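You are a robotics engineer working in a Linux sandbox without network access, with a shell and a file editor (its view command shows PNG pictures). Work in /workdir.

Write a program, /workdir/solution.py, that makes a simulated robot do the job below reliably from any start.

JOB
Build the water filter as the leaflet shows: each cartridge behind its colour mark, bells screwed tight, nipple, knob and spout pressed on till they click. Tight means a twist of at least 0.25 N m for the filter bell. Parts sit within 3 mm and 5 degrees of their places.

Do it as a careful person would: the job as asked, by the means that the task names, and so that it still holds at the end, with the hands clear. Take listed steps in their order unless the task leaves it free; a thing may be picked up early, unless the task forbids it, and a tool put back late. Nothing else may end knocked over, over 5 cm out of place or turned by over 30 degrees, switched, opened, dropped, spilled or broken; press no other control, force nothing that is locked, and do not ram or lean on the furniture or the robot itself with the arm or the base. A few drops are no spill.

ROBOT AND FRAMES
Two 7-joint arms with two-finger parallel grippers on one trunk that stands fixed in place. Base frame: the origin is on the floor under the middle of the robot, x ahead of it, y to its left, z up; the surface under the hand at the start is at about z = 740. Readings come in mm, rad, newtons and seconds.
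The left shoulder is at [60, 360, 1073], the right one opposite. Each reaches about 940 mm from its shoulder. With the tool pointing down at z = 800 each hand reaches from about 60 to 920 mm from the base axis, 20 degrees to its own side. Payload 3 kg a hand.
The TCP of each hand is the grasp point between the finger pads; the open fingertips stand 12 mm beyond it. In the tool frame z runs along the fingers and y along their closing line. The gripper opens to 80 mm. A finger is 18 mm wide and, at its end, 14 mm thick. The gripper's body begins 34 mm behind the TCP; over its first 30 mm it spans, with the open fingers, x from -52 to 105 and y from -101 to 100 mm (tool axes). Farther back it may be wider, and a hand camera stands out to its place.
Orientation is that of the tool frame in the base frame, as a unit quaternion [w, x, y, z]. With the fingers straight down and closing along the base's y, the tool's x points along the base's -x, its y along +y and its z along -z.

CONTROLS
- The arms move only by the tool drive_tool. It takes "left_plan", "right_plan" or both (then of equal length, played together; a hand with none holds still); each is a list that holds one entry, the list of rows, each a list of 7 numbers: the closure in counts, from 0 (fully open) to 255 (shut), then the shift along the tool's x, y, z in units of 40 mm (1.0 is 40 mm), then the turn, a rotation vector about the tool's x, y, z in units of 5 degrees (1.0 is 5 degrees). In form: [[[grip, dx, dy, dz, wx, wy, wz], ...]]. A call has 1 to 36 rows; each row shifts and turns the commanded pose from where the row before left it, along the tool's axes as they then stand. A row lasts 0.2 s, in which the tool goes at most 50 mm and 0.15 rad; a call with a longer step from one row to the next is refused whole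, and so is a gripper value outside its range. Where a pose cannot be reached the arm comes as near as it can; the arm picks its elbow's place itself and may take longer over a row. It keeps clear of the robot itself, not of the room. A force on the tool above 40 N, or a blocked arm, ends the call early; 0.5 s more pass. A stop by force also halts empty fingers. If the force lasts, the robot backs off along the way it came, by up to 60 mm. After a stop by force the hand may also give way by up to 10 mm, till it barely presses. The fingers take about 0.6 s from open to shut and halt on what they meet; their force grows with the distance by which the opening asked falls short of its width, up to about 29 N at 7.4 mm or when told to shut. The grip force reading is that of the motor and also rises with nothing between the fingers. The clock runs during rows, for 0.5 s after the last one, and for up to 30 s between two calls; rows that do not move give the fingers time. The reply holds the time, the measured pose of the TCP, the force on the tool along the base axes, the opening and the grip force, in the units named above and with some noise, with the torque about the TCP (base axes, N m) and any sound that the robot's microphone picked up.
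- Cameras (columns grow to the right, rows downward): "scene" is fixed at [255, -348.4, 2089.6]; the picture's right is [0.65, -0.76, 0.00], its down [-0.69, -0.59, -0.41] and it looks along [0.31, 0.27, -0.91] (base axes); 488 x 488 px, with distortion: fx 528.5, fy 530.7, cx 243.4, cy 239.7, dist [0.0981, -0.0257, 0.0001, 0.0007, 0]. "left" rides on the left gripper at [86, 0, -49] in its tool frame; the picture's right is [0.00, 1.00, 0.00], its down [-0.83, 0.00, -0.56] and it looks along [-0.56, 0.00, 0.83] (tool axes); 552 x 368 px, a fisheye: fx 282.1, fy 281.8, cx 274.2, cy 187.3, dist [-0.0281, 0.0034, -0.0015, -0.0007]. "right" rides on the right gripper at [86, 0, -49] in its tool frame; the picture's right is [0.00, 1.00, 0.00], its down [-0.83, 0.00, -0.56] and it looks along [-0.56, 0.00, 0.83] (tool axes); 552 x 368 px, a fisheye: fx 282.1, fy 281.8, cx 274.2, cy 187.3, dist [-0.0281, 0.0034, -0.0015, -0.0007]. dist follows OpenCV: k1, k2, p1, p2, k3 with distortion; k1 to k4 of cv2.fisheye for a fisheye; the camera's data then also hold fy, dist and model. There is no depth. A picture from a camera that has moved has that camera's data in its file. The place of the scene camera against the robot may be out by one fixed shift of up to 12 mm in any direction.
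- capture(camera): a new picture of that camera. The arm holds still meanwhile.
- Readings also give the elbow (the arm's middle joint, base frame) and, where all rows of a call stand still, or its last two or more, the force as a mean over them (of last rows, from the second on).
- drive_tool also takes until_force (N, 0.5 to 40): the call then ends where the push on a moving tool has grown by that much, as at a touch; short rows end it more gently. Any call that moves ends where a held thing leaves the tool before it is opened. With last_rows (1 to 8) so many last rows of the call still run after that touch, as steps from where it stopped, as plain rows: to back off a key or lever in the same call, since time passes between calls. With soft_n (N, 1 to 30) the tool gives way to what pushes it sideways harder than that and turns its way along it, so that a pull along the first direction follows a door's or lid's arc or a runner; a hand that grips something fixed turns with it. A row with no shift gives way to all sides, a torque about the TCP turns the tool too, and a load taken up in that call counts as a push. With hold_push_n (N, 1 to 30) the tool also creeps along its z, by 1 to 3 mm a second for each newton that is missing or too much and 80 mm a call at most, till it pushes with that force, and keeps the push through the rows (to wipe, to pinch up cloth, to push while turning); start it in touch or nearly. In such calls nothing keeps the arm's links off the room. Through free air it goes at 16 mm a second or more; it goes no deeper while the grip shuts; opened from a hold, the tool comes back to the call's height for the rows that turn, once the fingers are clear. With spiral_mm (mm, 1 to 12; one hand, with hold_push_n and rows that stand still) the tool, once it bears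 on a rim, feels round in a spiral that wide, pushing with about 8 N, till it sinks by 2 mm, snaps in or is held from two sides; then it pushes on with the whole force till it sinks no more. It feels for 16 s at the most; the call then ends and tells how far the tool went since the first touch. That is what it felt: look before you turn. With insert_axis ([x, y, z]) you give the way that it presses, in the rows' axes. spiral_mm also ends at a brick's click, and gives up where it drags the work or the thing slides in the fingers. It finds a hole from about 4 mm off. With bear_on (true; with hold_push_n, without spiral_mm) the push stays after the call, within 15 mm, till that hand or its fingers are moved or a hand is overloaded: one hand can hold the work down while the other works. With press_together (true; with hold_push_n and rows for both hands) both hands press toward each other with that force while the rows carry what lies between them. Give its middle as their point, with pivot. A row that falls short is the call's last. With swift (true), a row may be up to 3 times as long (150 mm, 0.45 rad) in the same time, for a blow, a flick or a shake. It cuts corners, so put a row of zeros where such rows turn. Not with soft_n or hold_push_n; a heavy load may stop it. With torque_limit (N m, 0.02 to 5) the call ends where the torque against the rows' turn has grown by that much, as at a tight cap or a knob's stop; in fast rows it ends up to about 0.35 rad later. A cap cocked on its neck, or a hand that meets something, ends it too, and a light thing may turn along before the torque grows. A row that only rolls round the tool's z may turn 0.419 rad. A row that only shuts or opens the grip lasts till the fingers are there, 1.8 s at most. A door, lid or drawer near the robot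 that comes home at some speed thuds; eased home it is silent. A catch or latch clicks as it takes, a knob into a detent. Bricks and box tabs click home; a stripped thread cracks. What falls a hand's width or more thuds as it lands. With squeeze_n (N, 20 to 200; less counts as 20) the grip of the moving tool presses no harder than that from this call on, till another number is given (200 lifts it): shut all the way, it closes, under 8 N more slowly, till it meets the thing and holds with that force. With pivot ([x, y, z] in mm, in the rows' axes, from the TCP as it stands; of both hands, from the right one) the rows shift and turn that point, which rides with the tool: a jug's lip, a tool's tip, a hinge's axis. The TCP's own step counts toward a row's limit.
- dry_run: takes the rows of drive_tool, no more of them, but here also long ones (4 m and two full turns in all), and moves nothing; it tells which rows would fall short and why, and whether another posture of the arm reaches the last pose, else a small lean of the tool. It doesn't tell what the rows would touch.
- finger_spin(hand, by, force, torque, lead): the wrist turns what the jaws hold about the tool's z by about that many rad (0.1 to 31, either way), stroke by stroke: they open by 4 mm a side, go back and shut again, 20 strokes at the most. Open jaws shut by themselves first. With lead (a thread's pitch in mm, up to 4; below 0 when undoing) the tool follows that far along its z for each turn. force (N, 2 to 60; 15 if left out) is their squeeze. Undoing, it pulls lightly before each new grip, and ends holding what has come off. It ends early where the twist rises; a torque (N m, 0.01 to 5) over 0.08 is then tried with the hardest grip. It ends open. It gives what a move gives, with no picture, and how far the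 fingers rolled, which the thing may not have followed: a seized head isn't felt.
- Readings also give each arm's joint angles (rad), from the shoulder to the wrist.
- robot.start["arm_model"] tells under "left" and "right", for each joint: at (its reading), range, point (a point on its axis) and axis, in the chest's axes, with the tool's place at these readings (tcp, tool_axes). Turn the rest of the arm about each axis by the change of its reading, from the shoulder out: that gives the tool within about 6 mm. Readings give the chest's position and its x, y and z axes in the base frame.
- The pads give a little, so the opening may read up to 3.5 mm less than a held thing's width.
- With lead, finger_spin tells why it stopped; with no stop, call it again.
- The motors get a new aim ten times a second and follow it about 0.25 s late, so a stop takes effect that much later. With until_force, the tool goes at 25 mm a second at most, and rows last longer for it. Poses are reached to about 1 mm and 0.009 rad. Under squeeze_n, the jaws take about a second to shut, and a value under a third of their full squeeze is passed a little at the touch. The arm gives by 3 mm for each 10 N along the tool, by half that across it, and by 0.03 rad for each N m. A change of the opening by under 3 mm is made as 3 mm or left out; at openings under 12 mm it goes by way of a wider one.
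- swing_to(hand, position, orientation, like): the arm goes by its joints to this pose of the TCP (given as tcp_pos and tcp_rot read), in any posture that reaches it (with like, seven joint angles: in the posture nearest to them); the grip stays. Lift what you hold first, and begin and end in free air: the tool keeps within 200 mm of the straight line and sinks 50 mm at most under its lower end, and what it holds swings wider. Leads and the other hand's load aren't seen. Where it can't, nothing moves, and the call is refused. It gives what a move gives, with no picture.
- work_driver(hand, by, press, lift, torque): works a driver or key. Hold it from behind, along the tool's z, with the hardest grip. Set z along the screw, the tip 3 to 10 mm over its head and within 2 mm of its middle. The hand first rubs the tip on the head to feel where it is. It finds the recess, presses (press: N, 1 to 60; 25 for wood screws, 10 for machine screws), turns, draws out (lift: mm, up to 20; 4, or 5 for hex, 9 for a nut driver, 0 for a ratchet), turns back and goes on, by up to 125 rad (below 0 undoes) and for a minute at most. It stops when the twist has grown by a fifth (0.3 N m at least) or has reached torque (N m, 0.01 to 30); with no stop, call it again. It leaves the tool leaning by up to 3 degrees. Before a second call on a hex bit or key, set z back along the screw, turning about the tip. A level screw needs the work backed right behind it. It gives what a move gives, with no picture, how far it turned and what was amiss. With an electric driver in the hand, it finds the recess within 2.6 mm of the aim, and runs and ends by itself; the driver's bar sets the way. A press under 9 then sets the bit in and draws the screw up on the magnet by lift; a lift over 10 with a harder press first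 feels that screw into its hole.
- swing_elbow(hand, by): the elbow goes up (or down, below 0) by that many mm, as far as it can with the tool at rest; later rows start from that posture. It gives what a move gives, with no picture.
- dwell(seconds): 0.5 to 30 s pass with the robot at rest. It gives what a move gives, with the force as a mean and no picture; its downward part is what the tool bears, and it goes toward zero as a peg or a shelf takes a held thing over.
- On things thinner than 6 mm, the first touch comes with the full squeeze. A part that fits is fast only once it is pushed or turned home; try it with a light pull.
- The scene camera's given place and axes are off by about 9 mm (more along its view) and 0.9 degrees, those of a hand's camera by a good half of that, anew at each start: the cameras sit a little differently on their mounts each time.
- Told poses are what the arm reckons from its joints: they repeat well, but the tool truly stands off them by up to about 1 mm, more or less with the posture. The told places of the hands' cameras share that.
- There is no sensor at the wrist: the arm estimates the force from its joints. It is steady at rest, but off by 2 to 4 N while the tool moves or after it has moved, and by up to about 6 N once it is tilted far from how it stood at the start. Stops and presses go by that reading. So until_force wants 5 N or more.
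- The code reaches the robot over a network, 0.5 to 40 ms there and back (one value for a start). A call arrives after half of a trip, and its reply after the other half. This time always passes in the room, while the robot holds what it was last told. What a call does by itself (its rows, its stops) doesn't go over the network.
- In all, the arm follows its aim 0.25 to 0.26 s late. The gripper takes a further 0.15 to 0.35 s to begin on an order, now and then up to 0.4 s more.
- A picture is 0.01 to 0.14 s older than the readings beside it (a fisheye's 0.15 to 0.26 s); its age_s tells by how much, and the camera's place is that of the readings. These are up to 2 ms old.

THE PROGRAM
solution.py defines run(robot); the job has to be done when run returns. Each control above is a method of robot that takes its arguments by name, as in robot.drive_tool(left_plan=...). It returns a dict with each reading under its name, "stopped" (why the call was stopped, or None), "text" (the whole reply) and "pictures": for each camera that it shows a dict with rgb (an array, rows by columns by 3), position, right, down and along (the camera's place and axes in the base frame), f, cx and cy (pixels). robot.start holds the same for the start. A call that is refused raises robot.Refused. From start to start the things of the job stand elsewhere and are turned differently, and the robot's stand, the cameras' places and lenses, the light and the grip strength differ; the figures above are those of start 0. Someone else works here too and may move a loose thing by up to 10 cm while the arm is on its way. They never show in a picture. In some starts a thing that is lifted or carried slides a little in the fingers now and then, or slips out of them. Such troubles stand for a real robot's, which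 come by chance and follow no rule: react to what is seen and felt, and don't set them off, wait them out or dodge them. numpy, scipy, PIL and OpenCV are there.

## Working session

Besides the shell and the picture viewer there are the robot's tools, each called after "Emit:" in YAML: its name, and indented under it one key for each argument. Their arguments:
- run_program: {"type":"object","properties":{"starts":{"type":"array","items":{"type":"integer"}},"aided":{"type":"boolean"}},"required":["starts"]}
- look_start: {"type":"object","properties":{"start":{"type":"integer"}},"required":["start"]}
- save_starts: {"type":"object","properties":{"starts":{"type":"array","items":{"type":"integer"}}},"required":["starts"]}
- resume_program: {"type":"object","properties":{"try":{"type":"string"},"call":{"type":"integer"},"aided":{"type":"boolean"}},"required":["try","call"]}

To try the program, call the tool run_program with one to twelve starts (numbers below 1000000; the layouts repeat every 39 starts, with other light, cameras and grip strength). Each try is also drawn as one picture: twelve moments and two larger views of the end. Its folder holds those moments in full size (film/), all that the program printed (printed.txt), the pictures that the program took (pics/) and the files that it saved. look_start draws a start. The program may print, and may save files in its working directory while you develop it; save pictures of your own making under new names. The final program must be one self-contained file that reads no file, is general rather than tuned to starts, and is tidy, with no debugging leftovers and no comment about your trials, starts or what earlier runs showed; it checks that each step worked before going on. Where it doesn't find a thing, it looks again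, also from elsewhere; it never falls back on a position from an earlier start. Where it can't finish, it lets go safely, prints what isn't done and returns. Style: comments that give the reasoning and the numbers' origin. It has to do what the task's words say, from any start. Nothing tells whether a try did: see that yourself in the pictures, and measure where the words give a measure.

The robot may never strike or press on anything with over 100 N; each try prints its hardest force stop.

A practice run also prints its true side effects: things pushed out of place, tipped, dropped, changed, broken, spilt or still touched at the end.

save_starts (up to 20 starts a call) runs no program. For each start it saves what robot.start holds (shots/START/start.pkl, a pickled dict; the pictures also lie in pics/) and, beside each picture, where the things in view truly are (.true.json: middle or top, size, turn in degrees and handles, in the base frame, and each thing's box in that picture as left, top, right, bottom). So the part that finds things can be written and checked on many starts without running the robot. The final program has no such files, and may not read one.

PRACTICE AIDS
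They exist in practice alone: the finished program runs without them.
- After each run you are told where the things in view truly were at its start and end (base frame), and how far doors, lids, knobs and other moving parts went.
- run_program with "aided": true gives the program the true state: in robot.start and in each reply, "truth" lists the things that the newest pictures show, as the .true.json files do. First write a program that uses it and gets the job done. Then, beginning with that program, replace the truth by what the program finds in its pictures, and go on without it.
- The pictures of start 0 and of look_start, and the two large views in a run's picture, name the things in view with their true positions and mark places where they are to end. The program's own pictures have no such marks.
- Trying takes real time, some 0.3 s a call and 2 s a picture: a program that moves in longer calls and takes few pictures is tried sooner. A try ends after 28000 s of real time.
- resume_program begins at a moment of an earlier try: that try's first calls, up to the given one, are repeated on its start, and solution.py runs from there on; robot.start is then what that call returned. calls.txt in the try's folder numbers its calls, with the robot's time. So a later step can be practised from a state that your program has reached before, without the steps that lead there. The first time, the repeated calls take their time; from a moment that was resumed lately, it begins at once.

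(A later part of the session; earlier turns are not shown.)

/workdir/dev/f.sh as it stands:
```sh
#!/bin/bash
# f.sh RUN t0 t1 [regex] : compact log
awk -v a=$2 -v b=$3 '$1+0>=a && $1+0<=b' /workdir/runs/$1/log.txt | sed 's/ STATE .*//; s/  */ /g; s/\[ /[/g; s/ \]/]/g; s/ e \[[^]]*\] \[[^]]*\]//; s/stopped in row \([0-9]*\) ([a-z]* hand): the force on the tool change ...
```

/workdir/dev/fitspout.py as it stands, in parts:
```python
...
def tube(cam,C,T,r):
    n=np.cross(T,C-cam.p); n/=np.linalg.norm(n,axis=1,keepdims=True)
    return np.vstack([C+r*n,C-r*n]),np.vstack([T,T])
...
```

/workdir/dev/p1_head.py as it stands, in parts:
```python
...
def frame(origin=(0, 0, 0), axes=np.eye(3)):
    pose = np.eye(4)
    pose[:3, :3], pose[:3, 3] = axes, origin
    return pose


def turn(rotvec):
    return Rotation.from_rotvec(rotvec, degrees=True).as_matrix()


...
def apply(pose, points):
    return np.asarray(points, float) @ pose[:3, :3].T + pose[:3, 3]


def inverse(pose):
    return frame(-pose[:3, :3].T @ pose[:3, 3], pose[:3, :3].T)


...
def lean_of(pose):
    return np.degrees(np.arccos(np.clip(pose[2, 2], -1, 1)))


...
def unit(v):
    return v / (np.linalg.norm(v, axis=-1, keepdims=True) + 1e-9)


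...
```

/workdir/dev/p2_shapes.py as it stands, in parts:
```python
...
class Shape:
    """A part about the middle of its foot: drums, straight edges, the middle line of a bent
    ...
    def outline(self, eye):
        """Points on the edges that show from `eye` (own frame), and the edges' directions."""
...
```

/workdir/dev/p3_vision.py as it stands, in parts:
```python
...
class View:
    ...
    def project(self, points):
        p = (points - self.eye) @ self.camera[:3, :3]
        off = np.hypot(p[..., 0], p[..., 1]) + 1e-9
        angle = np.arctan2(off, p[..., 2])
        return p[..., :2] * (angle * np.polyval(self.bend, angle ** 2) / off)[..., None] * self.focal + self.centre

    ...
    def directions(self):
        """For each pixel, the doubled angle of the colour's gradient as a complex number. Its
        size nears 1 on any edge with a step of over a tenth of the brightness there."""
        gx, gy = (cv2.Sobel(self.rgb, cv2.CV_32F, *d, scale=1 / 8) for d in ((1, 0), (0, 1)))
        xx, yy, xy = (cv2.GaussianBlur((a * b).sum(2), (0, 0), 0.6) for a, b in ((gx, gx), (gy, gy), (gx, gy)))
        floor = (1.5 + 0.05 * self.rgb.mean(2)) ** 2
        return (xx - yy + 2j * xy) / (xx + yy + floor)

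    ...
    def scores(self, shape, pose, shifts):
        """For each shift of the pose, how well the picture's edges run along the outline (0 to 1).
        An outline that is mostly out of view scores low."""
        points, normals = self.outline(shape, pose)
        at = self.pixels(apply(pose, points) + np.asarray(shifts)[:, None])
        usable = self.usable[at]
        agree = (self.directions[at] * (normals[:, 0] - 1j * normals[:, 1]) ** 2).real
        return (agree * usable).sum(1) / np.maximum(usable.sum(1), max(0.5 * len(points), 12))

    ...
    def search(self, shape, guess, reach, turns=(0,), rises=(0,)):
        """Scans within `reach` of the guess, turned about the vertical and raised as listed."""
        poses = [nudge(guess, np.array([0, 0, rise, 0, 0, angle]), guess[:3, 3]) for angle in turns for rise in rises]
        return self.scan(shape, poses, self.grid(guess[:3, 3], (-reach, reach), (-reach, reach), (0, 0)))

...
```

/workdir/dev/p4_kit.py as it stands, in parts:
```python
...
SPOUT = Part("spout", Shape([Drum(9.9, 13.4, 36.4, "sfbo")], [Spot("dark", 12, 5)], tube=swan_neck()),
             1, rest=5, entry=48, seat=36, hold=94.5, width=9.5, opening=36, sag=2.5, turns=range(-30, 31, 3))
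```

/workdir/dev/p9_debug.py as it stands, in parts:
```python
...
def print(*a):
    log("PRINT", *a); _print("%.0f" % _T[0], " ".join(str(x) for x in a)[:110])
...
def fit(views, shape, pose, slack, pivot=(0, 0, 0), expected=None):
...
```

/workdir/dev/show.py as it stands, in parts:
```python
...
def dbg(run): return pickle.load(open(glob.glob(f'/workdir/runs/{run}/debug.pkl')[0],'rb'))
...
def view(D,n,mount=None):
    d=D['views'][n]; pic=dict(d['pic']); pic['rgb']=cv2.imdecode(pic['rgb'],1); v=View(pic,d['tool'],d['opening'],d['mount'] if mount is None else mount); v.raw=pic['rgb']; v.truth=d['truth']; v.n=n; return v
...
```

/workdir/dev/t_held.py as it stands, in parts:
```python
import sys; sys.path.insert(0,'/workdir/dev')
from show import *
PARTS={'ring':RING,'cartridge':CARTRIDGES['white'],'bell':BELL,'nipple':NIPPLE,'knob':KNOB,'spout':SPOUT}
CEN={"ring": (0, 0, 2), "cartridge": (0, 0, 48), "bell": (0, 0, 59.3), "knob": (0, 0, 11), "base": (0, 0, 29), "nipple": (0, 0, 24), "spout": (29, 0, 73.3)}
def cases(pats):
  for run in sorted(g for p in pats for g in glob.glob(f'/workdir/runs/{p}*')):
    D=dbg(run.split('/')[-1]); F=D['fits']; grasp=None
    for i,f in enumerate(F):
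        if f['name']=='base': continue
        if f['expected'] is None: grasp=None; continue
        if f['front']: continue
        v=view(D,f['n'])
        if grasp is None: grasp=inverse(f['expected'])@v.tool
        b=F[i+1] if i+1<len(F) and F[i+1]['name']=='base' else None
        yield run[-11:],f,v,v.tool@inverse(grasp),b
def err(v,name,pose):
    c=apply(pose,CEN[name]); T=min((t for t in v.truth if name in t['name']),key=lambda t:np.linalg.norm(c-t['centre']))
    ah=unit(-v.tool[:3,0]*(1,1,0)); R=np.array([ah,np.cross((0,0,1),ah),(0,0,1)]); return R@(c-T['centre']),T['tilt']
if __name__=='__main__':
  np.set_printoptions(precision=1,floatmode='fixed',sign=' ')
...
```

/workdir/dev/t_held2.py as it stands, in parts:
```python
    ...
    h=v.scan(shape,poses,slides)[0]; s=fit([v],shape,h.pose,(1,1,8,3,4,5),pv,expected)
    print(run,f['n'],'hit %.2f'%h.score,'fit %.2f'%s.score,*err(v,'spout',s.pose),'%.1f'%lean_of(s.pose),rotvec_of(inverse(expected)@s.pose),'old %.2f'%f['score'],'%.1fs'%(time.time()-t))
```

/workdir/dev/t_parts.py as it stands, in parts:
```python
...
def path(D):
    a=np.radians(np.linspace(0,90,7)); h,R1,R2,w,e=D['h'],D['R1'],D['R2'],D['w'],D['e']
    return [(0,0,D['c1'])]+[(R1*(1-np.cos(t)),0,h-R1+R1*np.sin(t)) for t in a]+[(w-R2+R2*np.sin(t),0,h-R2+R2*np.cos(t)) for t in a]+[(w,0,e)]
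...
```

```bash
cd /workdir; cat > dev/t_hunt.py <<'EOF'
import sys; sys.path.insert(0,'/workdir/dev')
from t_held import *
import time
np.set_printoptions(precision=1,floatmode='fixed',sign=' ')
def hunt(self, shape, pose, hinge, spread, N=5000, shares=(0.2,0.14,0.1,0.07,0.05,0.03,0.02,0), seed=0):
    rng=np.random.default_rng(seed)
    points, along = shape.outline(apply(inverse(pose), self.eye))
    local=inverse(hinge)@pose
    ends=apply(local,np.stack([points,points+0.1*along]))
    twists=rng.uniform(-1,1,(N,6))*spread
    for share in shares:
        uv=self.project(apply(hinge,ends[:,None]@turn(twists[:,3:]).transpose(0,2,1)+twists[:,None,:3]))
        t=unit(uv[1]-uv[0]); r=np.clip(np.rint(uv[0,...,1]).astype(int),0,367); c=np.clip(np.rint(uv[0,...,0]).astype(int),0,551)
        blur=max(0.5,share*15)
        d=cv2.GaussianBlur(self.directions.real,(0,0),blur)+1j*cv2.GaussianBlur(self.directions.imag,(0,0),blur)
        us=self.usable[r,c]
        sc=(-(d[r,c]*(t[...,0]-1j*t[...,1])**2).real*us).sum(1)/np.maximum(us.sum(1),0.5*len(points))
        best=twists[np.argsort(-sc)[:40]]
        twists=np.clip(best.repeat(30,0)+rng.normal(size=(len(best)*30,6))*spread*share,-spread,spread)
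    return hinge@frame(best[0,:3],turn(best[0,3:]))@local, sc.max(), best[0]
if __name__=='__main__':
  done=set()
  for run,f,v,expected,b in cases(sys.argv[1:]):
    if f['name']!='spout' or (run,f['n']) in done: continue
    done.add((run,f['n']))
    part=SPOUT; shape=replace(part.shape,spots=[]); pv=(0,0,part.hold+10); t=time.time()
    pads, closing = apply(v.tool, (0, 0, 2.9)), v.tool[:3, 1]
    hinge=frame(pads,Rotation.from_matrix(np.c_[np.cross(closing,(0,0,1)),closing,(0,0,1)]).as_matrix())
    R=[]
    for q in [apply(inverse(expected),pads)]+SPOUT.shape.tube[1:6]:
        e=frame(pads-apply(expected,q))@expected
        R.append(hunt(v,shape,e,hinge,np.array([3,1.5,4,2,30,14])))
    i=int(np.argmax([r[1] for r in R])); p,sc,tw=R[i]
    s=fit([v],shape,p,(.3,.3,.3,1,1,1),pv)
    print(run,f['n'],(100*np.array([r[1] for r in R])).astype(int),i,tw,*err(v,'spout',p),'%.1f'%lean_of(p),'fit %.2f'%s.score,*err(v,'spout',s.pose),'%.1f'%lean_of(s.pose),'%.1fs'%(time.time()-t))
EOF
python3 dev/t_hunt.py 023 021 2>&1 | cut -c1-220
```

```text
021_start22 305 [ 67  66  58  52  50  49] 0 [ 2.8 -0.9 -1.9  0.4  0.3 -4.3] [ 3.6 -0.2 -1.0] 0 0.7 fit 0.64 [ 3.3 -0.2 -0.8] 0 1.1 2.0s
021_start22 307 [ 68  66  58  50  49  49] 0 [ 1.1 -0.8 -0.6  0.3 -0.4 -1.3] [ 1.4 -0.8 -0.1] 0 0.4 fit 0.67 [ 1.0 -1.1  0.1] 0 0.1 1.9s
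/021_start4 330 [ 67  68  61  57  52  52] 1 [ 1.4 -0.3  3.8  0.3  0.6 -1.7] [ 1.5  0.6 -0.7] 0 0.4 fit 0.68 [ 1.5  0.3 -0.6] 0 0.2 1.7s
/021_start4 332 [ 63  63  61  59  55  53] 0 [ 2.2  1.5 -3.4 -1.3  0.1 -0.1] [ 2.5  0.5 -4.2] 0 1.2 fit 0.63 [ 2.3  0.4 -4.3] 0 1.3 1.7s
/021_start5 309 [ 67  63  62  52  48  46] 0 [ 0.9 -0.2 -0.8  0.4  0.4 -1.7] [ 1.2  1.0 -0.9] 0 0.5 fit 0.64 [ 0.7  0.9 -0.9] 0 0.5 1.8s
/021_start5 311 [ 63  62  56  52  48  43] 0 [ 1.1 -0.5 -1.2  0.8  0.2 -2.6] [ 1.2  0.9 -1.3] 0 0.4 fit 0.62 [ 0.7  0.5 -1.1] 0 0.4 1.8s
/021_start6 313 [ 67  67  58  51  50  45] 1 [ 0.4 -0.7  3.7  0.7 -0.2 -3.0] [ 0.7  0.6 -1.0] 1 0.9 fit 0.65 [ 0.6  0.5 -1.1] 1 0.7 1.8s
/021_start6 315 [ 63  64  57  54  50  51] 1 [ 1.3 -0.5  3.6  0.3 -0.5 -2.5] [ 2.1  0.1 -2.0] 0 0.3 fit 0.65 [ 1.6 -0.1 -2.0] 0 0.1 1.8s
023_start39 358 [ 70  70  63  53  51  47] 1 [ 0.2 -0.1  4.0  0.3  0.6 -2.1] [ 1.8  0.6 -0.4] 0 0.2 fit 0.70 [ 1.3  0.4 -0.2] 0 0.7 1.8s
023_start39 360 [ 62  61  58  52  46  46] 0 [ 0.5  0.1 -0.4 -0.0 -0.3 -1.5] [ 2.8  0.8 -0.7] 0 0.5 fit 0.61 [ 2.3  0.6 -0.6] 0 0.2 1.7s
023_start40 337 [ 69  68  59  52  48  46] 0 [ 2.4 -0.6 -1.2 -0.0 -0.2 -1.8] [ 2.8 -0.4 -0.7] 1 0.4 fit 0.66 [ 2.4 -0.2 -0.7] 1 0.6 1.8s
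023_start40 339 [ 66  64  58  53  51  49] 0 [ 3.0 -0.4 -1.3  0.0 -0.3 -1.8] [ 3.2  0.3 -1.5] 0 0.0 fit 0.64 [ 2.8  0.2 -1.4] 0 0.3 1.8s
023_start41 354 [ 67  67  59  50  51  52] 1 [ 2.2 -0.2  3.6 -0.1  0.8 -2.0] [ 2.1  0.3 -1.3] 0 0.6 fit 0.64 [ 2.0  0.4 -1.1] 0 0.8 1.8s
023_start41 356 [ 67  66  62  53  51  53] 0 [ 0.6 -0.0 -0.4  0.0 -0.5 -0.7] [ 0.7 -0.1 -1.0] 1 0.1 fit 0.66 [ 0.2 -0.3 -0.8] 1 0.5 1.8s
023_start42 337 [ 67  66  61  53  49  51] 0 [ 2.4 -1.2 -2.0  0.7  1.5 -1.4] [ 1.4 -0.3 -1.5] 0 1.6 fit 0.67 [ 1.6 -0.4 -1.5] 0 1.4 1.8s
023_start42 339 [ 61  60  59  53  50  51] 0 [ 1.0 -0.2  0.1 -0.0 -0.2  0.8] [ 0.6 -0.3 -0.0] 0 0.0 fit 0.59 [ 0.7 -0.4 -0.3] 0 0.2 1.8s
023_start46 354 [ 74  74  64  57  50  51] 1 [ 1.6 -0.0  3.9 -0.1  0.0 -1.1] [ 2.2  1.2 -1.0] 0 0.3 fit 0.73 [ 1.9  1.3 -0.8] 0 0.4 1.8s
023_start46 356 [ 67  69  63  53  46  48] 1 [ 2.2  0.4  3.8 -0.3 -0.0 -1.0] [ 3.4  0.6 -1.5] 0 0.4 fit 0.66 [ 2.9  0.4 -1.5] 0 0.3 1.8s
023_start47 339 [ 70  70  62  56  50  50] 1 [ 1.1 -1.0  3.9  0.2  1.2 -1.4] [ 1.2 -0.6 -0.7] 0 1.3 fit 0.72 [ 1.0 -0.8 -0.6] 0 1.4 1.9s
023_start47 341 [ 66  65  60  50  53  49] 0 [ 1.2 -0.6 -0.1  0.1  0.2 -1.0] [ 1.5 -0.1  0.2] 1 0.7 fit 0.66 [ 1.0 -0.3  0.2] 1 0.6 1.9s
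023_start48 338 [ 51  59  63  63  57  51] 3 [-1.1  1.2  3.4  2.0 -0.5 -1.4] [ 5.8  2.4 -7.8] 2 1.9 fit 0.63 [ 5.6  2.5 -7.7] 2 2.2 1.9s
023_start48 340 [ 50  60  66  62  56  53] 2 [-1.0  1.0  1.9  1.7 -0.6  3.1] [ 2.1  0.5 -1.1] 3 2.1 fit 0.63 [ 1.8  0.2 -1.1] 3 1.9 1.9s
023_start48 355 [ 57  63  62  62  59  51] 1 [-1.6  0.0 -3.3  0.8  0.8  7.3] [ 0.1 -0.4  1.0] 8 7.6 fit 0.59 [ 0.1 -0.2  0.7] 8 7.9 1.9s
023_start48 357 [ 58  70  66  64  62  54] 1 [-1.8  0.2 -3.2  1.2  0.2  7.7] [ 0.8  0.0 -0.1] 2 2.0 fit 0.70 [ 0.6  0.1 -0.3] 2 2.0 1.9s
023_start49 341 [ 71  68  61  52  48  48] 0 [ 2.3 -1.1 -0.5  0.1  0.3 -1.5] [ 1.7 -1.2 -0.3] 0 0.5 fit 0.72 [ 1.4 -1.2 -0.3] 0 0.6 1.9s
023_start49 343 [ 60  59  56  51  47  45] 0 [ 2.0 -1.1 -0.8  0.2  0.1 -1.8] [ 2.3 -1.2 -0.3] 0 0.2 fit 0.59 [ 2.0 -1.4 -0.2] 0 0.1 1.9s
023_start50 345 [ 75  74  67  60  54  57] 0 [ 1.3 -1.1 -1.5  0.6  1.9 -2.2] [ 0.8 -0.3 -0.9] 0 1.9 fit 0.77 [ 0.9 -0.3 -1.0] 0 1.6 1.8s
023_start50 347 [ 63  62  64  53  51  52] 2 [ 3.0  1.2  4.0 -1.7 -0.1 -3.4] [ 5.5  0.5 -9.2] 0 1.4 fit 0.61 [ 5.3  0.6 -9.1] 0 1.4 1.8s
023_start51 340 [ 66  65  61  51  42  45] 0 [ 1.1  0.0  0.0 -0.1  0.1 -1.0] [ 2.0  0.4 -0.5] 1 0.2 fit 0.64 [ 1.6  0.5 -0.4] 1 0.4 1.8s
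023_start51 342 [ 65  64  63  53  51  54] 0 [ 1.3 -0.2 -2.1  0.4  1.1 -1.7] [ 1.7  1.0 -1.5] 0 1.4 fit 0.63 [ 1.4  0.8 -1.3] 0 1.6 1.8s
023_start52 351 [ 75  75  67  58  54  55] 0 [ 0.9 -0.3 -0.5  0.4  0.2 -1.0] [ 1.0  0.2 -0.5] 0 0.3 fit 0.74 [ 0.7  0.1 -0.5] 0 0.3 1.8s
023_start52 353 [ 65  64  62  53  53  53] 0 [ 2.0 -0.6 -1.0  0.2  0.6 -2.0] [ 2.5  0.7 -0.8] 0 0.7 fit 0.65 [ 2.1  0.6 -1.1] 0 0.5 1.8s
023_start53 353 [ 67  67  66  60  60  61] 1 [ -1.1  -0.8  -0.4   0.9 -22.0   9.3] [-3.4 -1.2  4.0] 23 21.9 fit 0.66 [-3.0 -1.2  3.9] 23 22.4 1.8s
023_start53 355 [ 66  65  67  64  65  58] 2 [ -2.4  -1.0  -1.1   1.4 -22.1   7.6] [ 1.0 -0.4 -3.4] 22 22.2 fit 0.67 [ 1.4 -0.1 -3.5] 22 22.7 1.8s
023_start53 358 [ 63  63  63  59  58  56] 1 [ -2.3  -0.5  -0.3   0.4 -21.3   9.9] [-3.3 -1.1  4.2] 22 21.3 fit 0.58 [-3.3 -1.0  4.2] 22 21.2 1.8s
023_start53 360 [ 64  64  63  58  58  57] 1 [ -2.0  -0.4   0.2   0.9 -20.7   9.8] [-4.2 -1.4  4.4] 22 20.7 fit 0.57 [-3.9 -1.5  4.3] 22 21.1 1.8s
023_start53 362 [ 65  66  64  60  61  59] 1 [ -1.4  -0.8  -1.0   1.1 -21.0   9.1] [-3.3 -1.5  3.2] 22 21.0 fit 0.57 [-3.1 -1.4  3.0] 22 21.3 1.7s
023_start53 364 [ 66  65  66  66  68  60] 4 [ -1.8   1.2   1.3   1.9 -19.5   6.8] [ 12.1   1.4 -11.6] 21 19.7 fit 0.71 [ 12.0   1.2 -11.7] 21 19.7 1.7s
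023_start53 387 [ 61  65  61  58  55  57] 1 [ -0.9  -0.8  -0.8  -1.1 -21.6  10.9] [-2.5 -1.3  3.5] 27 26.5 fit 0.58 [-2.2 -1.4  3.5] 27 26.7 1.7s
023_start53 389 [ 67  68  65  64  64  54] 1 [ -1.9  -1.3  -0.1   1.7 -21.2  10.5] [-2.6 -1.5  4.1] 14 13.3 fit 0.61 [-2.4 -1.4  4.0] 14 13.4 1.7s
023_start53 414 [ 57  59  56  52  55  54] 1 [ -2.9  -1.4  -0.7   1.2 -13.4  14.0] [-7.9  0.6  2.0] 19 10.6 fit 0.49 [-8.1  0.8  2.2] 19 10.3 1.7s
023_start53 416 [ 63  62  58  58  59  56] 0 [ -1.3  -1.0  -2.7   1.0 -27.1  14.0] [ 3.2 -0.3 -0.3] 8 13.2 fit 0.50 [ 3.6  0.2 -0.4] 8 13.8 1.7s
```

```bash
cd /workdir; cat > dev/t_hunt2.py <<'EOF'
import sys; sys.path.insert(0,'/workdir/dev')
from t_hunt import *
import tools
done=set(); C=[]
for run,f,v,expected,b in cases([a for a in sys.argv[1:] if '=' not in a]):
    if f['name']!='spout' or (run,f['n']) in done: continue
    done.add((run,f['n'])); C.append((run,f,v,expected))
o=dict(a.split('=') for a in sys.argv[1:] if '=' in a)
Shape.outline.__globals__['TUBE_R']=float(o.get('r',5))
for (r0,f0,v0,e0),(run,f,v,expected) in zip(C,C[1:]):
    if r0!=run or f['n']-f0['n']!=2: continue
    keep=v.directions; v.directions=(v.directions+v0.directions)/2
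    part=SPOUT; shape=replace(part.shape,spots=[]); t=time.time()
    pads, closing = apply(v.tool, (0, 0, 2.9)), v.tool[:3, 1]
    hinge=frame(pads,Rotation.from_matrix(np.c_[np.cross(closing,(0,0,1)),closing,(0,0,1)]).as_matrix())
    out=[]
    for seed in range(2):
        p,sc,tw=hunt(v,shape,expected,frame((0,0,-8))@hinge,np.array([12,1.5,20,2,30,14]),N=20000,seed=seed)
        foot=apply(p,(0,0,0))
        out+=['| %.2f'%sc,tw,*err(v,'spout',p),'%.1f'%lean_of(p)]
    print(run[-7:],f['n'],*out)
    v.directions=keep
EOF
python3 dev/t_hunt2.py 023 021 r=5 2>&1 | cut -c1-220; python3 dev/t_hunt2.py 023 021 r=4.7 2>&1 | cut -c1-220
```

```text
start22 307 | 0.65 [ 2.3 -0.6 -1.4  0.1  0.2 -2.4] [ 2.5 -0.2 -0.6] 0 0.5 | 0.67 [ 1.6 -0.9 -1.2  0.2 -0.2 -1.9] [ 1.9 -0.6 -0.5] 0 0.2
_start4 332 | 0.64 [ 8.7  0.0 -3.3  0.3  5.4 13.8] [ 5.4 -7.1 -1.2] 0 5.4 | 0.66 [ 0.8 -0.3 -0.3  0.4  0.5 -1.8] [ 1.3  0.4 -0.6] 0 0.7
_start5 311 | 0.64 [ 0.9 -0.0 -0.8  0.3 -0.1 -1.6] [ 1.0  0.5 -1.2] 0 0.2 | 0.64 [ 1.0 -0.3 -0.9  0.6  0.4 -1.7] [ 0.9  0.4 -1.0] 0 0.4
_start6 315 | 0.59 [ 5.0 -0.8 -3.9  0.4  1.1 -6.1] [ 5.7  1.5 -3.6] 0 1.3 | 0.64 [ 1.3 -0.1 -0.4 -0.3 -0.1 -0.8] [ 1.4 -0.6 -0.8] 0 0.5
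start39 360 | 0.62 [ 4.5  1.5 -8.6 -1.7  0.0 -6.3] [ 7.5  3.8 -9.0] 0 1.4 | 0.64 [ 1.1  0.1 -1.2 -0.0  0.0 -2.3] [ 3.3  1.2 -1.3] 0 0.3
start40 339 | 0.64 [10.4 -0.5 -3.9  0.7  4.7 14.0] [ 6.8 -7.4 -1.5] 0 5.0 | 0.63 [10.5 -0.5 -3.6  0.5  4.6 14.0] [ 6.9 -7.5 -1.3] 0 4.8
start41 356 | 0.65 [ 1.2 -0.1 -0.5  0.1  0.2 -1.0] [ 0.9  0.1 -0.7] 1 0.7 | 0.65 [ 7.0  1.5 -9.6 -1.6  0.6 -5.3] [ 7.4  3.0 -9.9] 1 1.8
start42 339 | 0.62 [  7.1  -0.4 -10.4  -0.6  -0.1  -4.4] [  7.7   1.8 -10.5] 0 0.6 | 0.63 [  7.7  -0.0 -10.3  -1.2  -0.3  -3.7] [  8.2   1.6 -10.6] 0 1.2
start46 356 | 0.69 [ 2.1  0.0 -1.3  0.1 -0.0 -1.2] [ 3.2  0.5 -1.3] 0 0.1 | 0.70 [ 1.9 -0.3 -1.6  0.4  0.2 -1.7] [ 3.1  0.6 -1.3] 0 0.4
start47 341 | 0.66 [ 0.8 -1.1 -0.4  0.6  0.9 -1.7] [ 0.9 -0.1  0.4] 1 1.5 | 0.67 [ 1.2 -0.7 -0.4  0.2  0.5 -1.3] [ 1.4 -0.0  0.1] 1 1.0
start48 340 | 0.66 [  4.1   1.5 -18.9   2.0  -1.0  -1.7] [ 6.8  3.1 -9.8] 3 2.5 | 0.66 [  4.0   1.5 -18.7   2.0  -0.9  -1.4] [ 6.6  3.0 -9.5] 3 2.5
start48 357 | 0.66 [-2.3  0.6 -7.8  1.1 -0.0  8.2] [ 0.2 -0.2 -0.6] 2 2.0 | 0.64 [-0.3  1.3 -9.5  0.6  0.8  7.6] [ 1.8  0.5 -2.0] 2 1.3
start49 343 | 0.66 [ 1.8 -1.0 -0.5  0.2 -0.0 -1.5] [ 2.0 -1.3 -0.0] 0 0.3 | 0.66 [ 2.3 -1.2 -1.2  0.3  0.1 -2.2] [ 2.6 -1.1 -0.6] 0 0.3
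start50 347 | 0.65 [ 4.3 -1.1 -3.7 -0.0  2.7 -3.4] [ 4.0 -0.1 -2.1] 0 2.8 | 0.68 [ 1.0 -1.2 -1.4  0.3  0.8 -2.0] [ 1.1 -0.8 -0.7] 0 1.0
start51 342 | 0.62 [ 3.1  0.0 -4.6 -0.4  0.0 -3.5] [ 4.5  1.8 -4.7] 0 0.5 | 0.63 [ 2.1 -0.5 -2.6  0.3  0.5 -3.2] [ 3.2  1.4 -2.4] 0 0.8
start52 353 | 0.66 [ 5.4  0.6 -8.5 -1.1 -0.4 -5.0] [ 7.0  2.7 -9.1] 0 1.1 | 0.70 [ 0.9 -0.6 -0.1  0.4  0.4 -1.2] [ 1.5  0.3 -0.0] 0 0.6
start53 355 | 0.63 [  5.4  -0.4  -9.9   1.3 -22.9   7.9] [ 0.8 -0.9 -1.2] 22 23.0 | 0.63 [  5.2  -0.3 -10.3   1.3 -22.4   8.1] [ 0.3 -0.8 -1.4] 22 22.5
start53 360 | 0.65 [  4.7  -0.1  -9.6   1.7 -22.2   7.8] [-0.7 -0.5 -1.3] 22 22.3 | 0.65 [  4.1  -0.3  -9.4   1.9 -22.0   7.4] [-1.3 -0.4 -1.0] 22 22.1
start53 362 | 0.66 [  4.3  -0.3  -8.1   1.7 -21.9   8.2] [-1.3 -0.8  0.2] 22 22.0 | 0.65 [  4.8  -0.2  -9.6   1.6 -22.3   7.7] [-0.5 -0.5 -1.3] 22 22.4
start53 364 | 0.66 [  4.3  -0.6  -9.0   1.1 -21.8   8.3] [-0.3 -0.9 -0.6] 21 22.0 | 0.67 [  4.6  -0.2  -9.0   1.1 -21.7   8.5] [-0.0 -0.7 -0.6] 21 21.9
start53 389 | 0.65 [  3.0  -0.5  -9.3   1.6 -22.7   9.7] [-0.3 -0.8 -1.1] 14 14.7 | 0.65 [  1.6  -0.2  -3.7   1.2 -21.2  11.3] [-2.6 -1.5  4.9] 14 13.2
start53 416 | 0.56 [  2.9  -0.8  -5.7   1.3 -27.9  13.0] [ 4.2 -0.0 -4.5] 8 14.0 | 0.55 [  3.4  -0.7  -6.5   1.3 -27.8  13.0] [ 4.6  0.1 -5.2] 8 13.9
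start22 307 | 0.66 [ 2.1 -0.7 -1.6  0.3 -0.0 -3.2] [ 2.5  0.2 -0.9] 0 0.4 | 0.67 [ 0.6 -0.7  0.5  0.2 -0.6 -0.1] [ 0.7 -1.3  0.9] 0 0.4
_start4 332 | 0.63 [ 12.0   0.7 -15.2  -1.0   2.7   6.1] [ 10.4  -3.0 -14.7] 0 2.8 | 0.65 [ 0.9 -0.1 -0.7  0.1  0.2 -1.7] [ 1.5  0.5 -1.2] 0 0.3
_start5 311 | 0.60 [ 10.0   1.5 -11.1  -1.4   2.5  -7.6] [ 10.3   4.2 -10.6] 0 3.0 | 0.65 [ 0.0 -0.1 -0.1  0.4  0.0 -0.8] [-0.1  0.1 -0.4] 0 0.1
_start6 315 | 0.60 [ 4.6 -0.8 -3.8  0.6  1.5 -5.6] [ 5.1  1.3 -3.3] 0 1.8 | 0.65 [ 0.8 -0.5  0.3  0.2 -0.5 -0.9] [ 1.0 -0.7 -0.1] 0 0.2
start39 360 | 0.66 [ 0.0  0.1 -0.1  0.1  0.0 -1.3] [ 2.0  0.8 -0.3] 0 0.4 | 0.63 [ 2.0  1.5 -3.4 -1.7 -0.3 -1.6] [ 4.2  1.6 -4.0] 0 1.5
start40 339 | 0.67 [ 1.6 -0.4  0.2  0.2 -0.3 -0.5] [ 1.5 -0.3  0.0] 0 0.1 | 0.66 [ 1.8 -0.8  0.0  0.7 -0.6 -1.4] [ 2.0 -0.0 -0.2] 0 0.7
start41 356 | 0.66 [ 5.7  1.3 -8.8 -1.4  0.2 -4.9] [ 6.2  2.7 -9.2] 1 1.4 | 0.64 [ 3.6  1.5 -4.8 -1.8 -0.0 -1.0] [ 3.4  0.9 -5.4] 1 1.7
start42 339 | 0.65 [ 0.1 -0.7 -0.0  0.2 -1.0  0.3] [ 0.1 -0.4 -0.4] 0 0.8 | 0.63 [ 3.2 -1.0 -2.7  0.8  0.9 -2.7] [ 3.0  0.9 -2.1] 0 1.4
start46 356 | 0.70 [ 1.3  0.1 -0.5 -0.0 -0.3 -0.7] [ 2.4  0.3 -0.5] 0 0.4 | 0.70 [ 1.1  0.0 -0.5  0.1  0.2 -0.6] [ 2.1  0.3 -0.3] 0 0.1
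start47 341 | 0.68 [ 0.1 -0.2  0.6 -0.4  0.5  0.8] [-0.1 -0.8  1.0] 1 0.6 | 0.64 [ 4.4  1.4 -6.0 -1.8  0.6 -3.4] [ 5.0  2.3 -5.8] 1 1.3
start48 340 | 0.67 [  3.3   1.5 -18.1   2.0  -1.1  -1.1] [ 5.9  2.9 -9.0] 3 2.6 | 0.67 [  3.6   1.4 -18.7   2.0  -1.1  -1.8] [ 6.4  3.1 -9.6] 3 2.6
start48 357 | 0.66 [-3.0  0.4 -7.1  1.2 -0.0  8.5] [-0.6 -0.5  0.1] 2 2.1 | 0.65 [-1.8  1.5 -7.7  0.2  0.3  9.0] [ 0.5 -0.1 -0.4] 2 1.1
start49 343 | 0.65 [ 1.0 -1.1 -0.1  0.2 -0.7 -0.9] [ 1.4 -1.8  0.1] 0 0.9 | 0.65 [ 1.1 -0.7  0.5 -0.0 -0.2  0.0] [ 1.2 -1.8  0.8] 0 0.4
start50 347 | 0.67 [ 0.0 -0.8 -0.3 -0.1  0.6 -0.8] [ 0.0 -1.1  0.3] 0 0.7 | 0.68 [-0.9 -1.0  0.3  0.4  0.9 -0.7] [-0.9 -1.2  1.0] 0 1.2
start51 342 | 0.65 [-0.0  0.0  0.2 -0.0  0.6 -0.2] [ 0.4  0.3  0.5] 0 0.8 | 0.65 [ 1.9 -0.9 -2.5  0.5  0.4 -3.9] [ 3.2  1.4 -2.3] 0 0.9
start52 353 | 0.65 [ 4.9  0.7 -7.8 -1.0 -0.2 -4.6] [ 6.3  2.6 -8.2] 0 0.9 | 0.66 [ 4.3  1.0 -7.6 -1.5 -0.4 -3.4] [ 5.6  2.1 -8.2] 0 1.5
start53 355 | 0.62 [  4.3  -0.1  -8.1   0.7 -21.7   9.3] [-1.1 -1.5  0.9] 22 21.8 | 0.61 [  7.9   0.3 -16.5   1.3 -23.4   7.6] [ 3.6  0.1 -7.9] 22 23.5
start53 360 | 0.65 [  5.4  -0.4 -12.0   2.0 -22.9   7.3] [ 0.4 -0.4 -3.9] 22 23.0 | 0.65 [  5.6   0.1 -12.5   1.3 -23.3   7.9] [ 0.9 -0.4 -4.6] 22 23.4
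start53 362 | 0.65 [  2.3  -0.2  -4.5   1.0 -21.1   9.5] [-3.7 -1.6  4.0] 22 21.1 | 0.65 [  5.4  -0.2 -12.3   1.5 -23.0   7.7] [ 0.5 -0.5 -4.3] 22 23.1
start53 364 | 0.66 [  5.5  -0.5 -12.3   1.7 -23.0   7.4] [ 1.6 -0.2 -4.2] 21 23.2 | 0.66 [  6.7  -0.3 -15.0   1.7 -23.6   6.8] [ 3.2  0.2 -7.0] 21 23.8
start53 389 | 0.64 [  3.5  -0.2 -12.5   1.6 -23.8   9.4] [ 0.7 -0.3 -4.8] 14 15.9 | 0.64 [  3.8  -0.1 -12.4   1.6 -23.7   9.6] [ 0.9 -0.4 -4.7] 14 15.7
start53 416 | 0.55 [  3.0  -1.0  -5.6   1.4 -27.9  13.1] [ 4.3 -0.2 -4.4] 8 14.0 | 0.55 [  3.4  -0.7  -6.1   1.2 -27.6  13.3] [ 4.6 -0.1 -4.8] 8 13.8
```

```bash
cd /workdir; W=200 dev/f.sh 023_start46 94 110 | cut -c1-170; W=200 dev/f.sh 023_start52 140 165 | cut -c1-170;  python3 - <<'EOF'
import sys; sys.path.insert(0,'/workdir/dev')
from show import *
for r in ('023_start46','023_start52'):
    D=dbg(r)
    for n,v in D['views'].items():
        if (r[-2:]=='46' and 55<n<75) or (r[-2:]=='52' and 85<n<105): print(r,n,[(t['centre'],t['tilt']) for t in v['truth'] if 'ring' in t['name']])
EOF
python3 dev/show.py 023_start46 60-72 023_start52 90-102 cols=3 sc=0.9
```

```text
 97.0 #58 r [478.7 -380.3 1058.1] hd0 tl0 F [-0.92, -0.92, 0.11] o 51.0 g 0.0 
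 98.5 #59 l [608.9 350.3 1059.4] hd0 tl0 F [-0.43, 0.35, 0.4] o 12.4 g 0.1 
 100.0 #61 l [609. 350.4 1059.5] hd0 tl0 F [-1.51, 0.72, 0.82] o 20.4 g 0.0 
 102.3 #62 l [631.1 294.5 844.4] hd-12 tl12 F [0.49, 1.44, -1.55] o 20.4 g 0.1 
 102.3 fit ring v63 sc 0.37 [636.62 265.16 751.98] lean [0. -0.] yaw -12.0 vs exp [-0.2 -0.18 -0.02] [0. 0. 0.] | err [10.62 -2.84 -0.02] tilt 0 yaw -102.0
 103.5 #64 l [641.5 291.8 828.9] hd-12 tl12 F [-0.04, 0.14, -0.21] o 20.4 g 0.0 
 107.0 #65 l [641.5 291.6 764.1] hd-12 tl12 F [1.1, 0.6, 1.98] o 20.4 g 0.1 
 107.0 fit ring v66 sc 0.21 [634.81 266.88 751.95] lean [0. -0.] yaw -12.0 vs exp [0.15 -0.18 -0.03] [0. 0. 0.] | err [5.81 -0.12 -6.05] tilt 20 yaw -102.0
 107.0 PRINT seal ring 2: the seal ring is no longer where it was
 108.5 #67 l [641.6 291.8 793.9] hd-12 tl12 F [-0.37, -0.51, 0.28] o 20.4 g 0.0 
 140.3 #85 l [786.6 18.5 913.3] hd-25 tl3 F [-0.18, -0.4, 0.06] o 51.4 g 0.2 
 141.8 #86 l [786.5 18.8 939.9] hd-25 tl3 F [-0.07, 0.02, 1.04] o 51.4 g 0.0 
 141.8 fit base v87 sc 0.89 [762.11 17.81 739.83] lean [0. -0.] yaw -89.1 vs exp [-0.17 -0.45 -0.17] [-0. -0. 0.] | err [0.11 -0.19 -0.17] tilt 0 yaw -89.0
 141.8 fit ring v87 sc 0.93 [785.92 18.05 775.3] lean [-0.15 0.23] yaw -179.1 vs exp [0.19 0.15 1.3] [0.23 0.14 -0.] | err [-0.08 0.06 1.3] tilt 0 yaw -128.0
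 141.8 STEP seal ring 1 call 87
 144.6 #88 l [658.6 337.3 1061.] hd-0 tl0 F [-0.52, -0.85, -0.07] o 51.4 g 0.1 
 146.1 #90 l [658.8 337.1 1060.9] hd-0 tl0 F [-0.53, -0.3, -1.17] o 20.4 g 0.1 
 148.4 #91 l [660.2 299.6 843.3] hd-1 tl12 F [-0.66, 0.12, 0.37] o 20.4 g 0.1 
 148.4 fit ring v92 sc 0.42 [673.35 273.73 752.] lean [0. -0.] yaw -1.1 vs exp [0.02 0.12 0.] [0. 0. -0.] | err [10.35 0.73 0.] tilt 0 yaw -93.0
 149.6 #93 l [674.2 300.7 828.8] hd-1 tl12 F [-0.04, -0.57, -0.62] o 20.4 g 0.0 
 153.0 #94 l [673.5 299.9 766.3] hd-1 tl12 F [0.09, -2.11, 4.61] o 20.4 g 0.3 ["TOUCH row 15
 153.0 PRINT seal ring 1: the hand met something on its way to the seal ring
 154.5 #95 l [673.4 300.3 796.] hd-1 tl12 F [1.15, -1.14, -2.67] o 20.4 g 0.0 
 157.5 #96 l [587.1 417.3 1060.] hd-0 tl0 F [0.11, -0.55, 0.61] o 20.4 g 0.2 
 158.5 #98 l [587.2 417.3 1060.1] hd-0 tl0 F [1.55, -0.62, 1.19] o 20.4 g 0.0 
 161.2 #99 l [665.5 302.1 843.] hd0 tl12 F [-1.2, -0.17, 0.48] o 20.4 g 0.0 
 161.2 fit ring v100 sc 0.38 [664.97 273.04 751.96] lean [0. -0.] yaw -0.1 vs exp [0.17 0.1 -0.04] [0. 0. -0.] | err [1.97 0.04 -0.04] tilt 0 yaw -93.0
 162.4 #101 l [664. 299.5 829.] hd-0 tl12 F [1.06, -0.6, 1.49] o 20.4 g 0.1 
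023_start46 57 [([734.0, -55.0, 776.0], 0), ([644.0, 354.0, 754.0], 0), ([626.0, 268.0, 754.0], 0)]
023_start46 60 [([734.0, -55.0, 776.0], 0), ([644.0, 354.0, 754.0], 0), ([626.0, 268.0, 754.0], 0)]
023_start46 63 [([734.0, -55.0, 776.0], 0), ([644.0, 354.0, 754.0], 0), ([626.0, 268.0, 754.0], 0)]
023_start46 66 [([734.0, -55.0, 776.0], 0), ([644.0, 354.0, 754.0], 0), ([629.0, 267.0, 760.0], 20)]
023_start46 69 [([734.0, -55.0, 776.0], 0), ([644.0, 354.0, 754.0], 0), ([628.0, 268.0, 754.0], 0)]
023_start46 72 [([734.0, -55.0, 776.0], 0), ([644.0, 354.0, 754.0], 0), ([628.0, 268.0, 754.0], 0)]
023_start52 87 [([787.0, -67.0, 776.0], 0), ([786.0, 18.0, 776.0], 0), ([663.0, 273.0, 754.0], 0)]
023_start52 89 [([787.0, -67.0, 776.0], 0), ([786.0, 18.0, 776.0], 0), ([663.0, 273.0, 754.0], 0)]
023_start52 92 [([787.0, -67.0, 776.0], 0), ([786.0, 18.0, 776.0], 0), ([663.0, 273.0, 754.0], 0)]
023_start52 97 [([787.0, -67.0, 776.0], 0), ([786.0, 18.0, 776.0], 0), ([663.0, 273.0, 754.0], 0)]
023_start52 100 [([787.0, -67.0, 776.0], 0), ([786.0, 18.0, 776.0], 0), ([663.0, 273.0, 754.0], 0)]
023_start52 103 [([787.0, -67.0, 776.0], 0), ([786.0, 18.0, 776.0], 0), ([663.0, 273.0, 754.0], 0)]
```

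View /workdir/v/a.png

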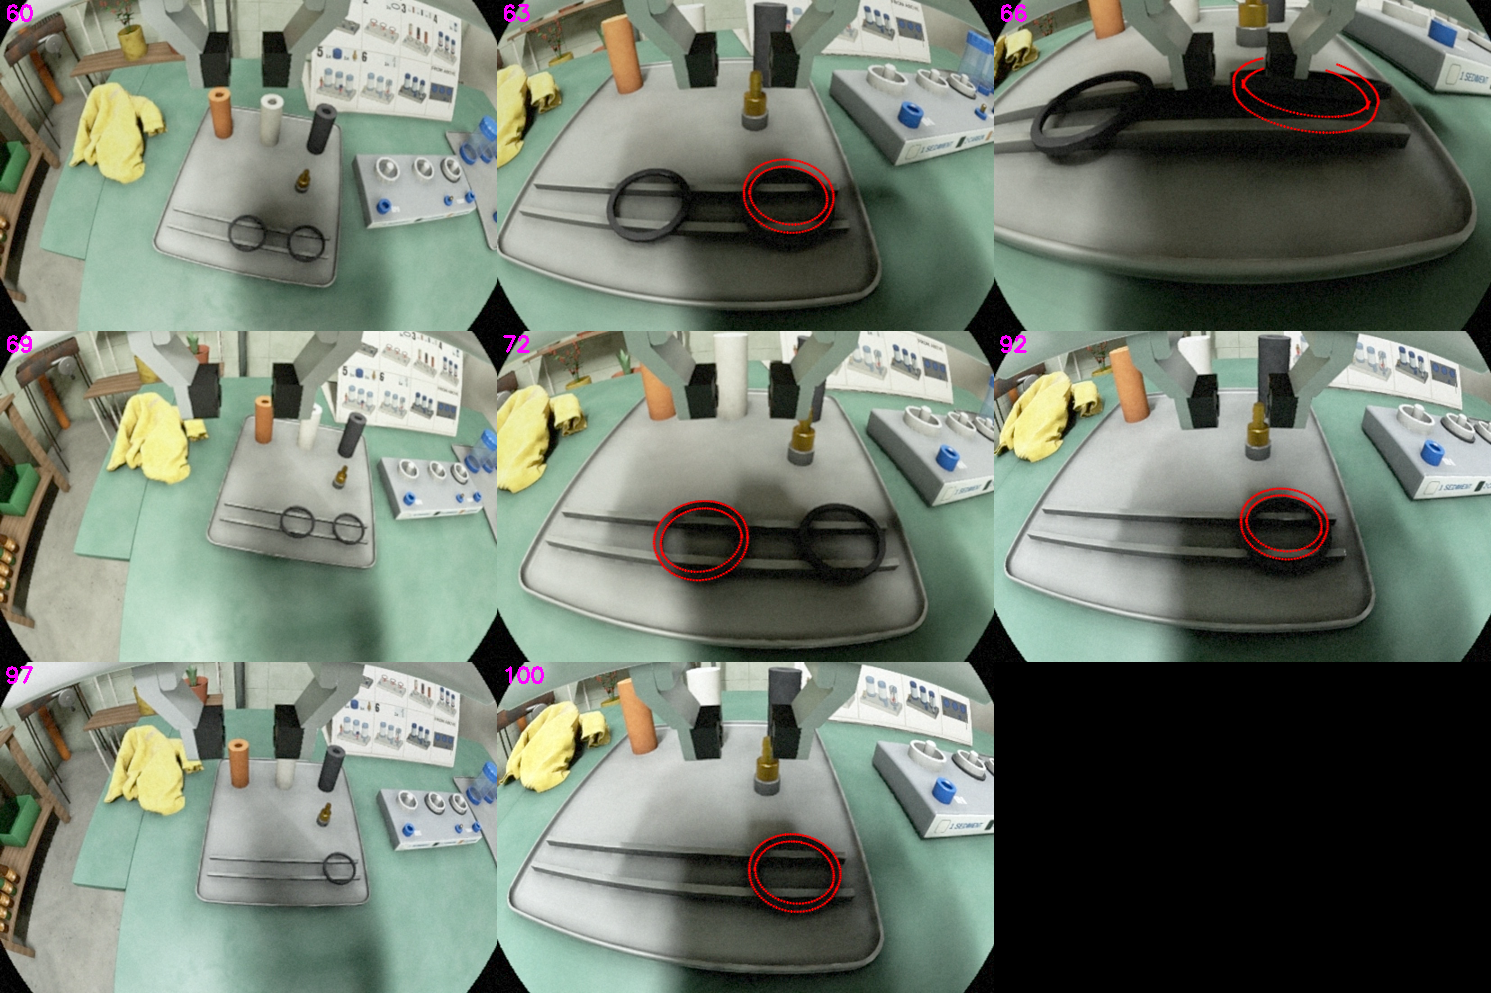

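```bash
cd /workdir; cat > dev/t_pick.py <<'EOF'
import sys; sys.path.insert(0,'/workdir/dev')
from t_held import *
np.set_printoptions(precision=1,floatmode='fixed',sign=' ')
R={}
for run in sorted(g for p in sys.argv[1:] for g in glob.glob(f'/workdir/runs/{p}*')):
    D=dbg(run.split('/')[-1]); F=[f for f in D['fits'] if f['name']!='base' and f['expected'] is None]; ns=sorted(D['views'])
    for a,b in zip(F,F[1:]):
        if b['n']-a['n']!=3 or a['name']!=b['name']: continue
        name=a['name']; part=PARTS[name]; sv=view(D,ns[ns.index(a['n'])-1]); va=view(D,a['n']); vb=view(D,b['n']); shape=replace(part.shape,spots=[])
        c=apply(a['pose'],CEN[name]); T=min((t for t in sv.truth if name in t['name']),key=lambda t:np.linalg.norm(c-t['centre']))
        h=sv.search(shape,a['pose'],14)[0]; s=fit([sv],shape,h.pose,(5,5,.2,0,0,0))
        e=lambda p:(apply(p,CEN[name])-T['centre'])[:2]
        R.setdefault(name,[]).append(np.r_[e(h.pose),e(s.pose),e(a['pose']),e(b['pose']),s.score,a['score'],b['score']])
for n,r in R.items():
    r=np.array(r); print(n,len(r))
    for k,l in enumerate(('survey hit','survey fit','close','at grasp')): x=r[:,2*k:2*k+2]; print('  ',l,'mean',x.mean(0),'sd',x.std(0),'max',np.sort(np.linalg.norm(x,axis=1))[-4:])
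    print('   scores low',[(100*np.sort(r[:,8+k])[:6]).astype(int) for k in range(3)],'median',(100*np.median(r[:,8:],0)).astype(int))
EOF
python3 dev/t_pick.py 021 022 023
```

```text
ring 69
   survey hit mean [-0.6 -0.1] sd [ 1.4  1.0] max [ 3.1  3.5  3.7  3.7]
   survey fit mean [-0.5 -0.1] sd [ 0.8  1.0] max [ 2.0  2.5  2.7  2.8]
   close mean [ 1.3  0.5] sd [ 1.3  1.1] max [  3.2   3.2   3.2  11.0]
   at grasp mean [ 2.1  0.5] sd [ 1.8  1.3] max [ 5.0  5.1  5.6  8.9]
   scores low [array([ 71,  73,  73,  76,  76,  77]), array([ 35,  36,  38,  39,  40,  41]), array([ 20,  26,  26,  28,  29,  29])] median [ 83  53  38]
cartridge 49
   survey hit mean [-2.3  0.5] sd [ 1.2  1.3] max [ 4.4  4.7  4.8  5.9]
   survey fit mean [-1.4  0.4] sd [ 1.2  1.0] max [ 3.4  3.5  3.6  5.2]
   close mean [ 0.7  0.3] sd [ 0.7  0.9] max [ 2.1  2.1  2.2  2.4]
   at grasp mean [ 0.6  0.6] sd [ 0.7  0.9] max [ 2.2  2.2  2.2  2.3]
   scores low [array([ 49,  51,  53,  55,  55,  56]), array([ 65,  66,  70,  72,  73,  75]), array([ 69,  72,  73,  74,  74,  75])] median [ 87  83  80]
bell 48
   survey hit mean [-0.4 -0.5] sd [ 1.2  1.0] max [ 2.7  3.0  3.2  3.3]
   survey fit mean [-0.2  0.2] sd [ 0.9  1.1] max [ 2.3  2.4  2.7  2.9]
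   close mean [-0.1 -0.1] sd [ 0.6  0.7] max [ 1.5  1.8  1.8  1.9]
   at grasp mean [-0.1 -0.1] sd [ 0.6  0.7] max [ 1.6  1.6  1.7  1.9]
   scores low [array([ 79,  80,  80,  81,  81,  81]), array([ 76,  77,  77,  78,  78,  78]), array([ 75,  77,  77,  77,  77,  78])] median [ 84  80  80]
nipple 16
   survey hit mean [-0.8  0.5] sd [ 2.8  1.1] max [  2.1   3.1   5.1  10.1]
   survey fit mean [-0.8  0.1] sd [ 3.0  1.0] max [  1.6   2.1   5.6  10.8]
   close mean [ 0.0  0.3] sd [ 0.7  0.9] max [ 1.6  1.6  1.6  2.1]
   at grasp mean [ 1.3  0.2] sd [ 1.2  1.0] max [ 2.6  2.7  3.1  3.4]
   scores low [array([ 56,  58,  62,  64,  66,  66]), array([ 56,  60,  61,  62,  63,  63]), array([ 69,  70,  70,  70,  71,  72])] median [ 69  65  73]
knob 16
   survey hit mean [-0.5  1.1] sd [ 1.3  1.1] max [ 2.4  2.7  3.0  3.7]
   survey fit mean [-0.3  0.3] sd [ 1.1  0.7] max [ 1.5  1.7  1.9  3.2]
   close mean [ 0.5 -0.3] sd [ 0.7  0.5] max [ 1.3  1.5  1.6  1.9]
   at grasp mean [ 1.4 -0.5] sd [ 0.8  0.7] max [ 2.2  2.3  2.4  2.5]
   scores low [array([ 73,  73,  74,  74,  75,  75]), array([ 86,  86,  87,  87,  88,  88]), array([ 71,  86,  88,  88,  90,  90])] median [ 76  88  91]
spout 16
   survey hit mean [-0.4  0.0] sd [ 1.0  0.9] max [ 1.6  1.8  2.6  2.6]
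   survey fit mean [-0.0 -0.2] sd [ 0.8  0.7] max [ 1.5  1.5  1.5  1.9]
   close mean [ 0.3  0.4] sd [ 0.7  0.5] max [ 1.2  1.3  1.5  1.6]
   at grasp mean [ 0.1  0.6] sd [ 0.7  0.5] max [ 1.3  1.4  1.5  1.8]
   scores low [array([ 68,  70,  70,  71,  72,  72]), array([ 74,  75,  76,  77,  77,  78]), array([ 79,  80,  80,  81,  81,  82])] median [ 73  79  82]
```

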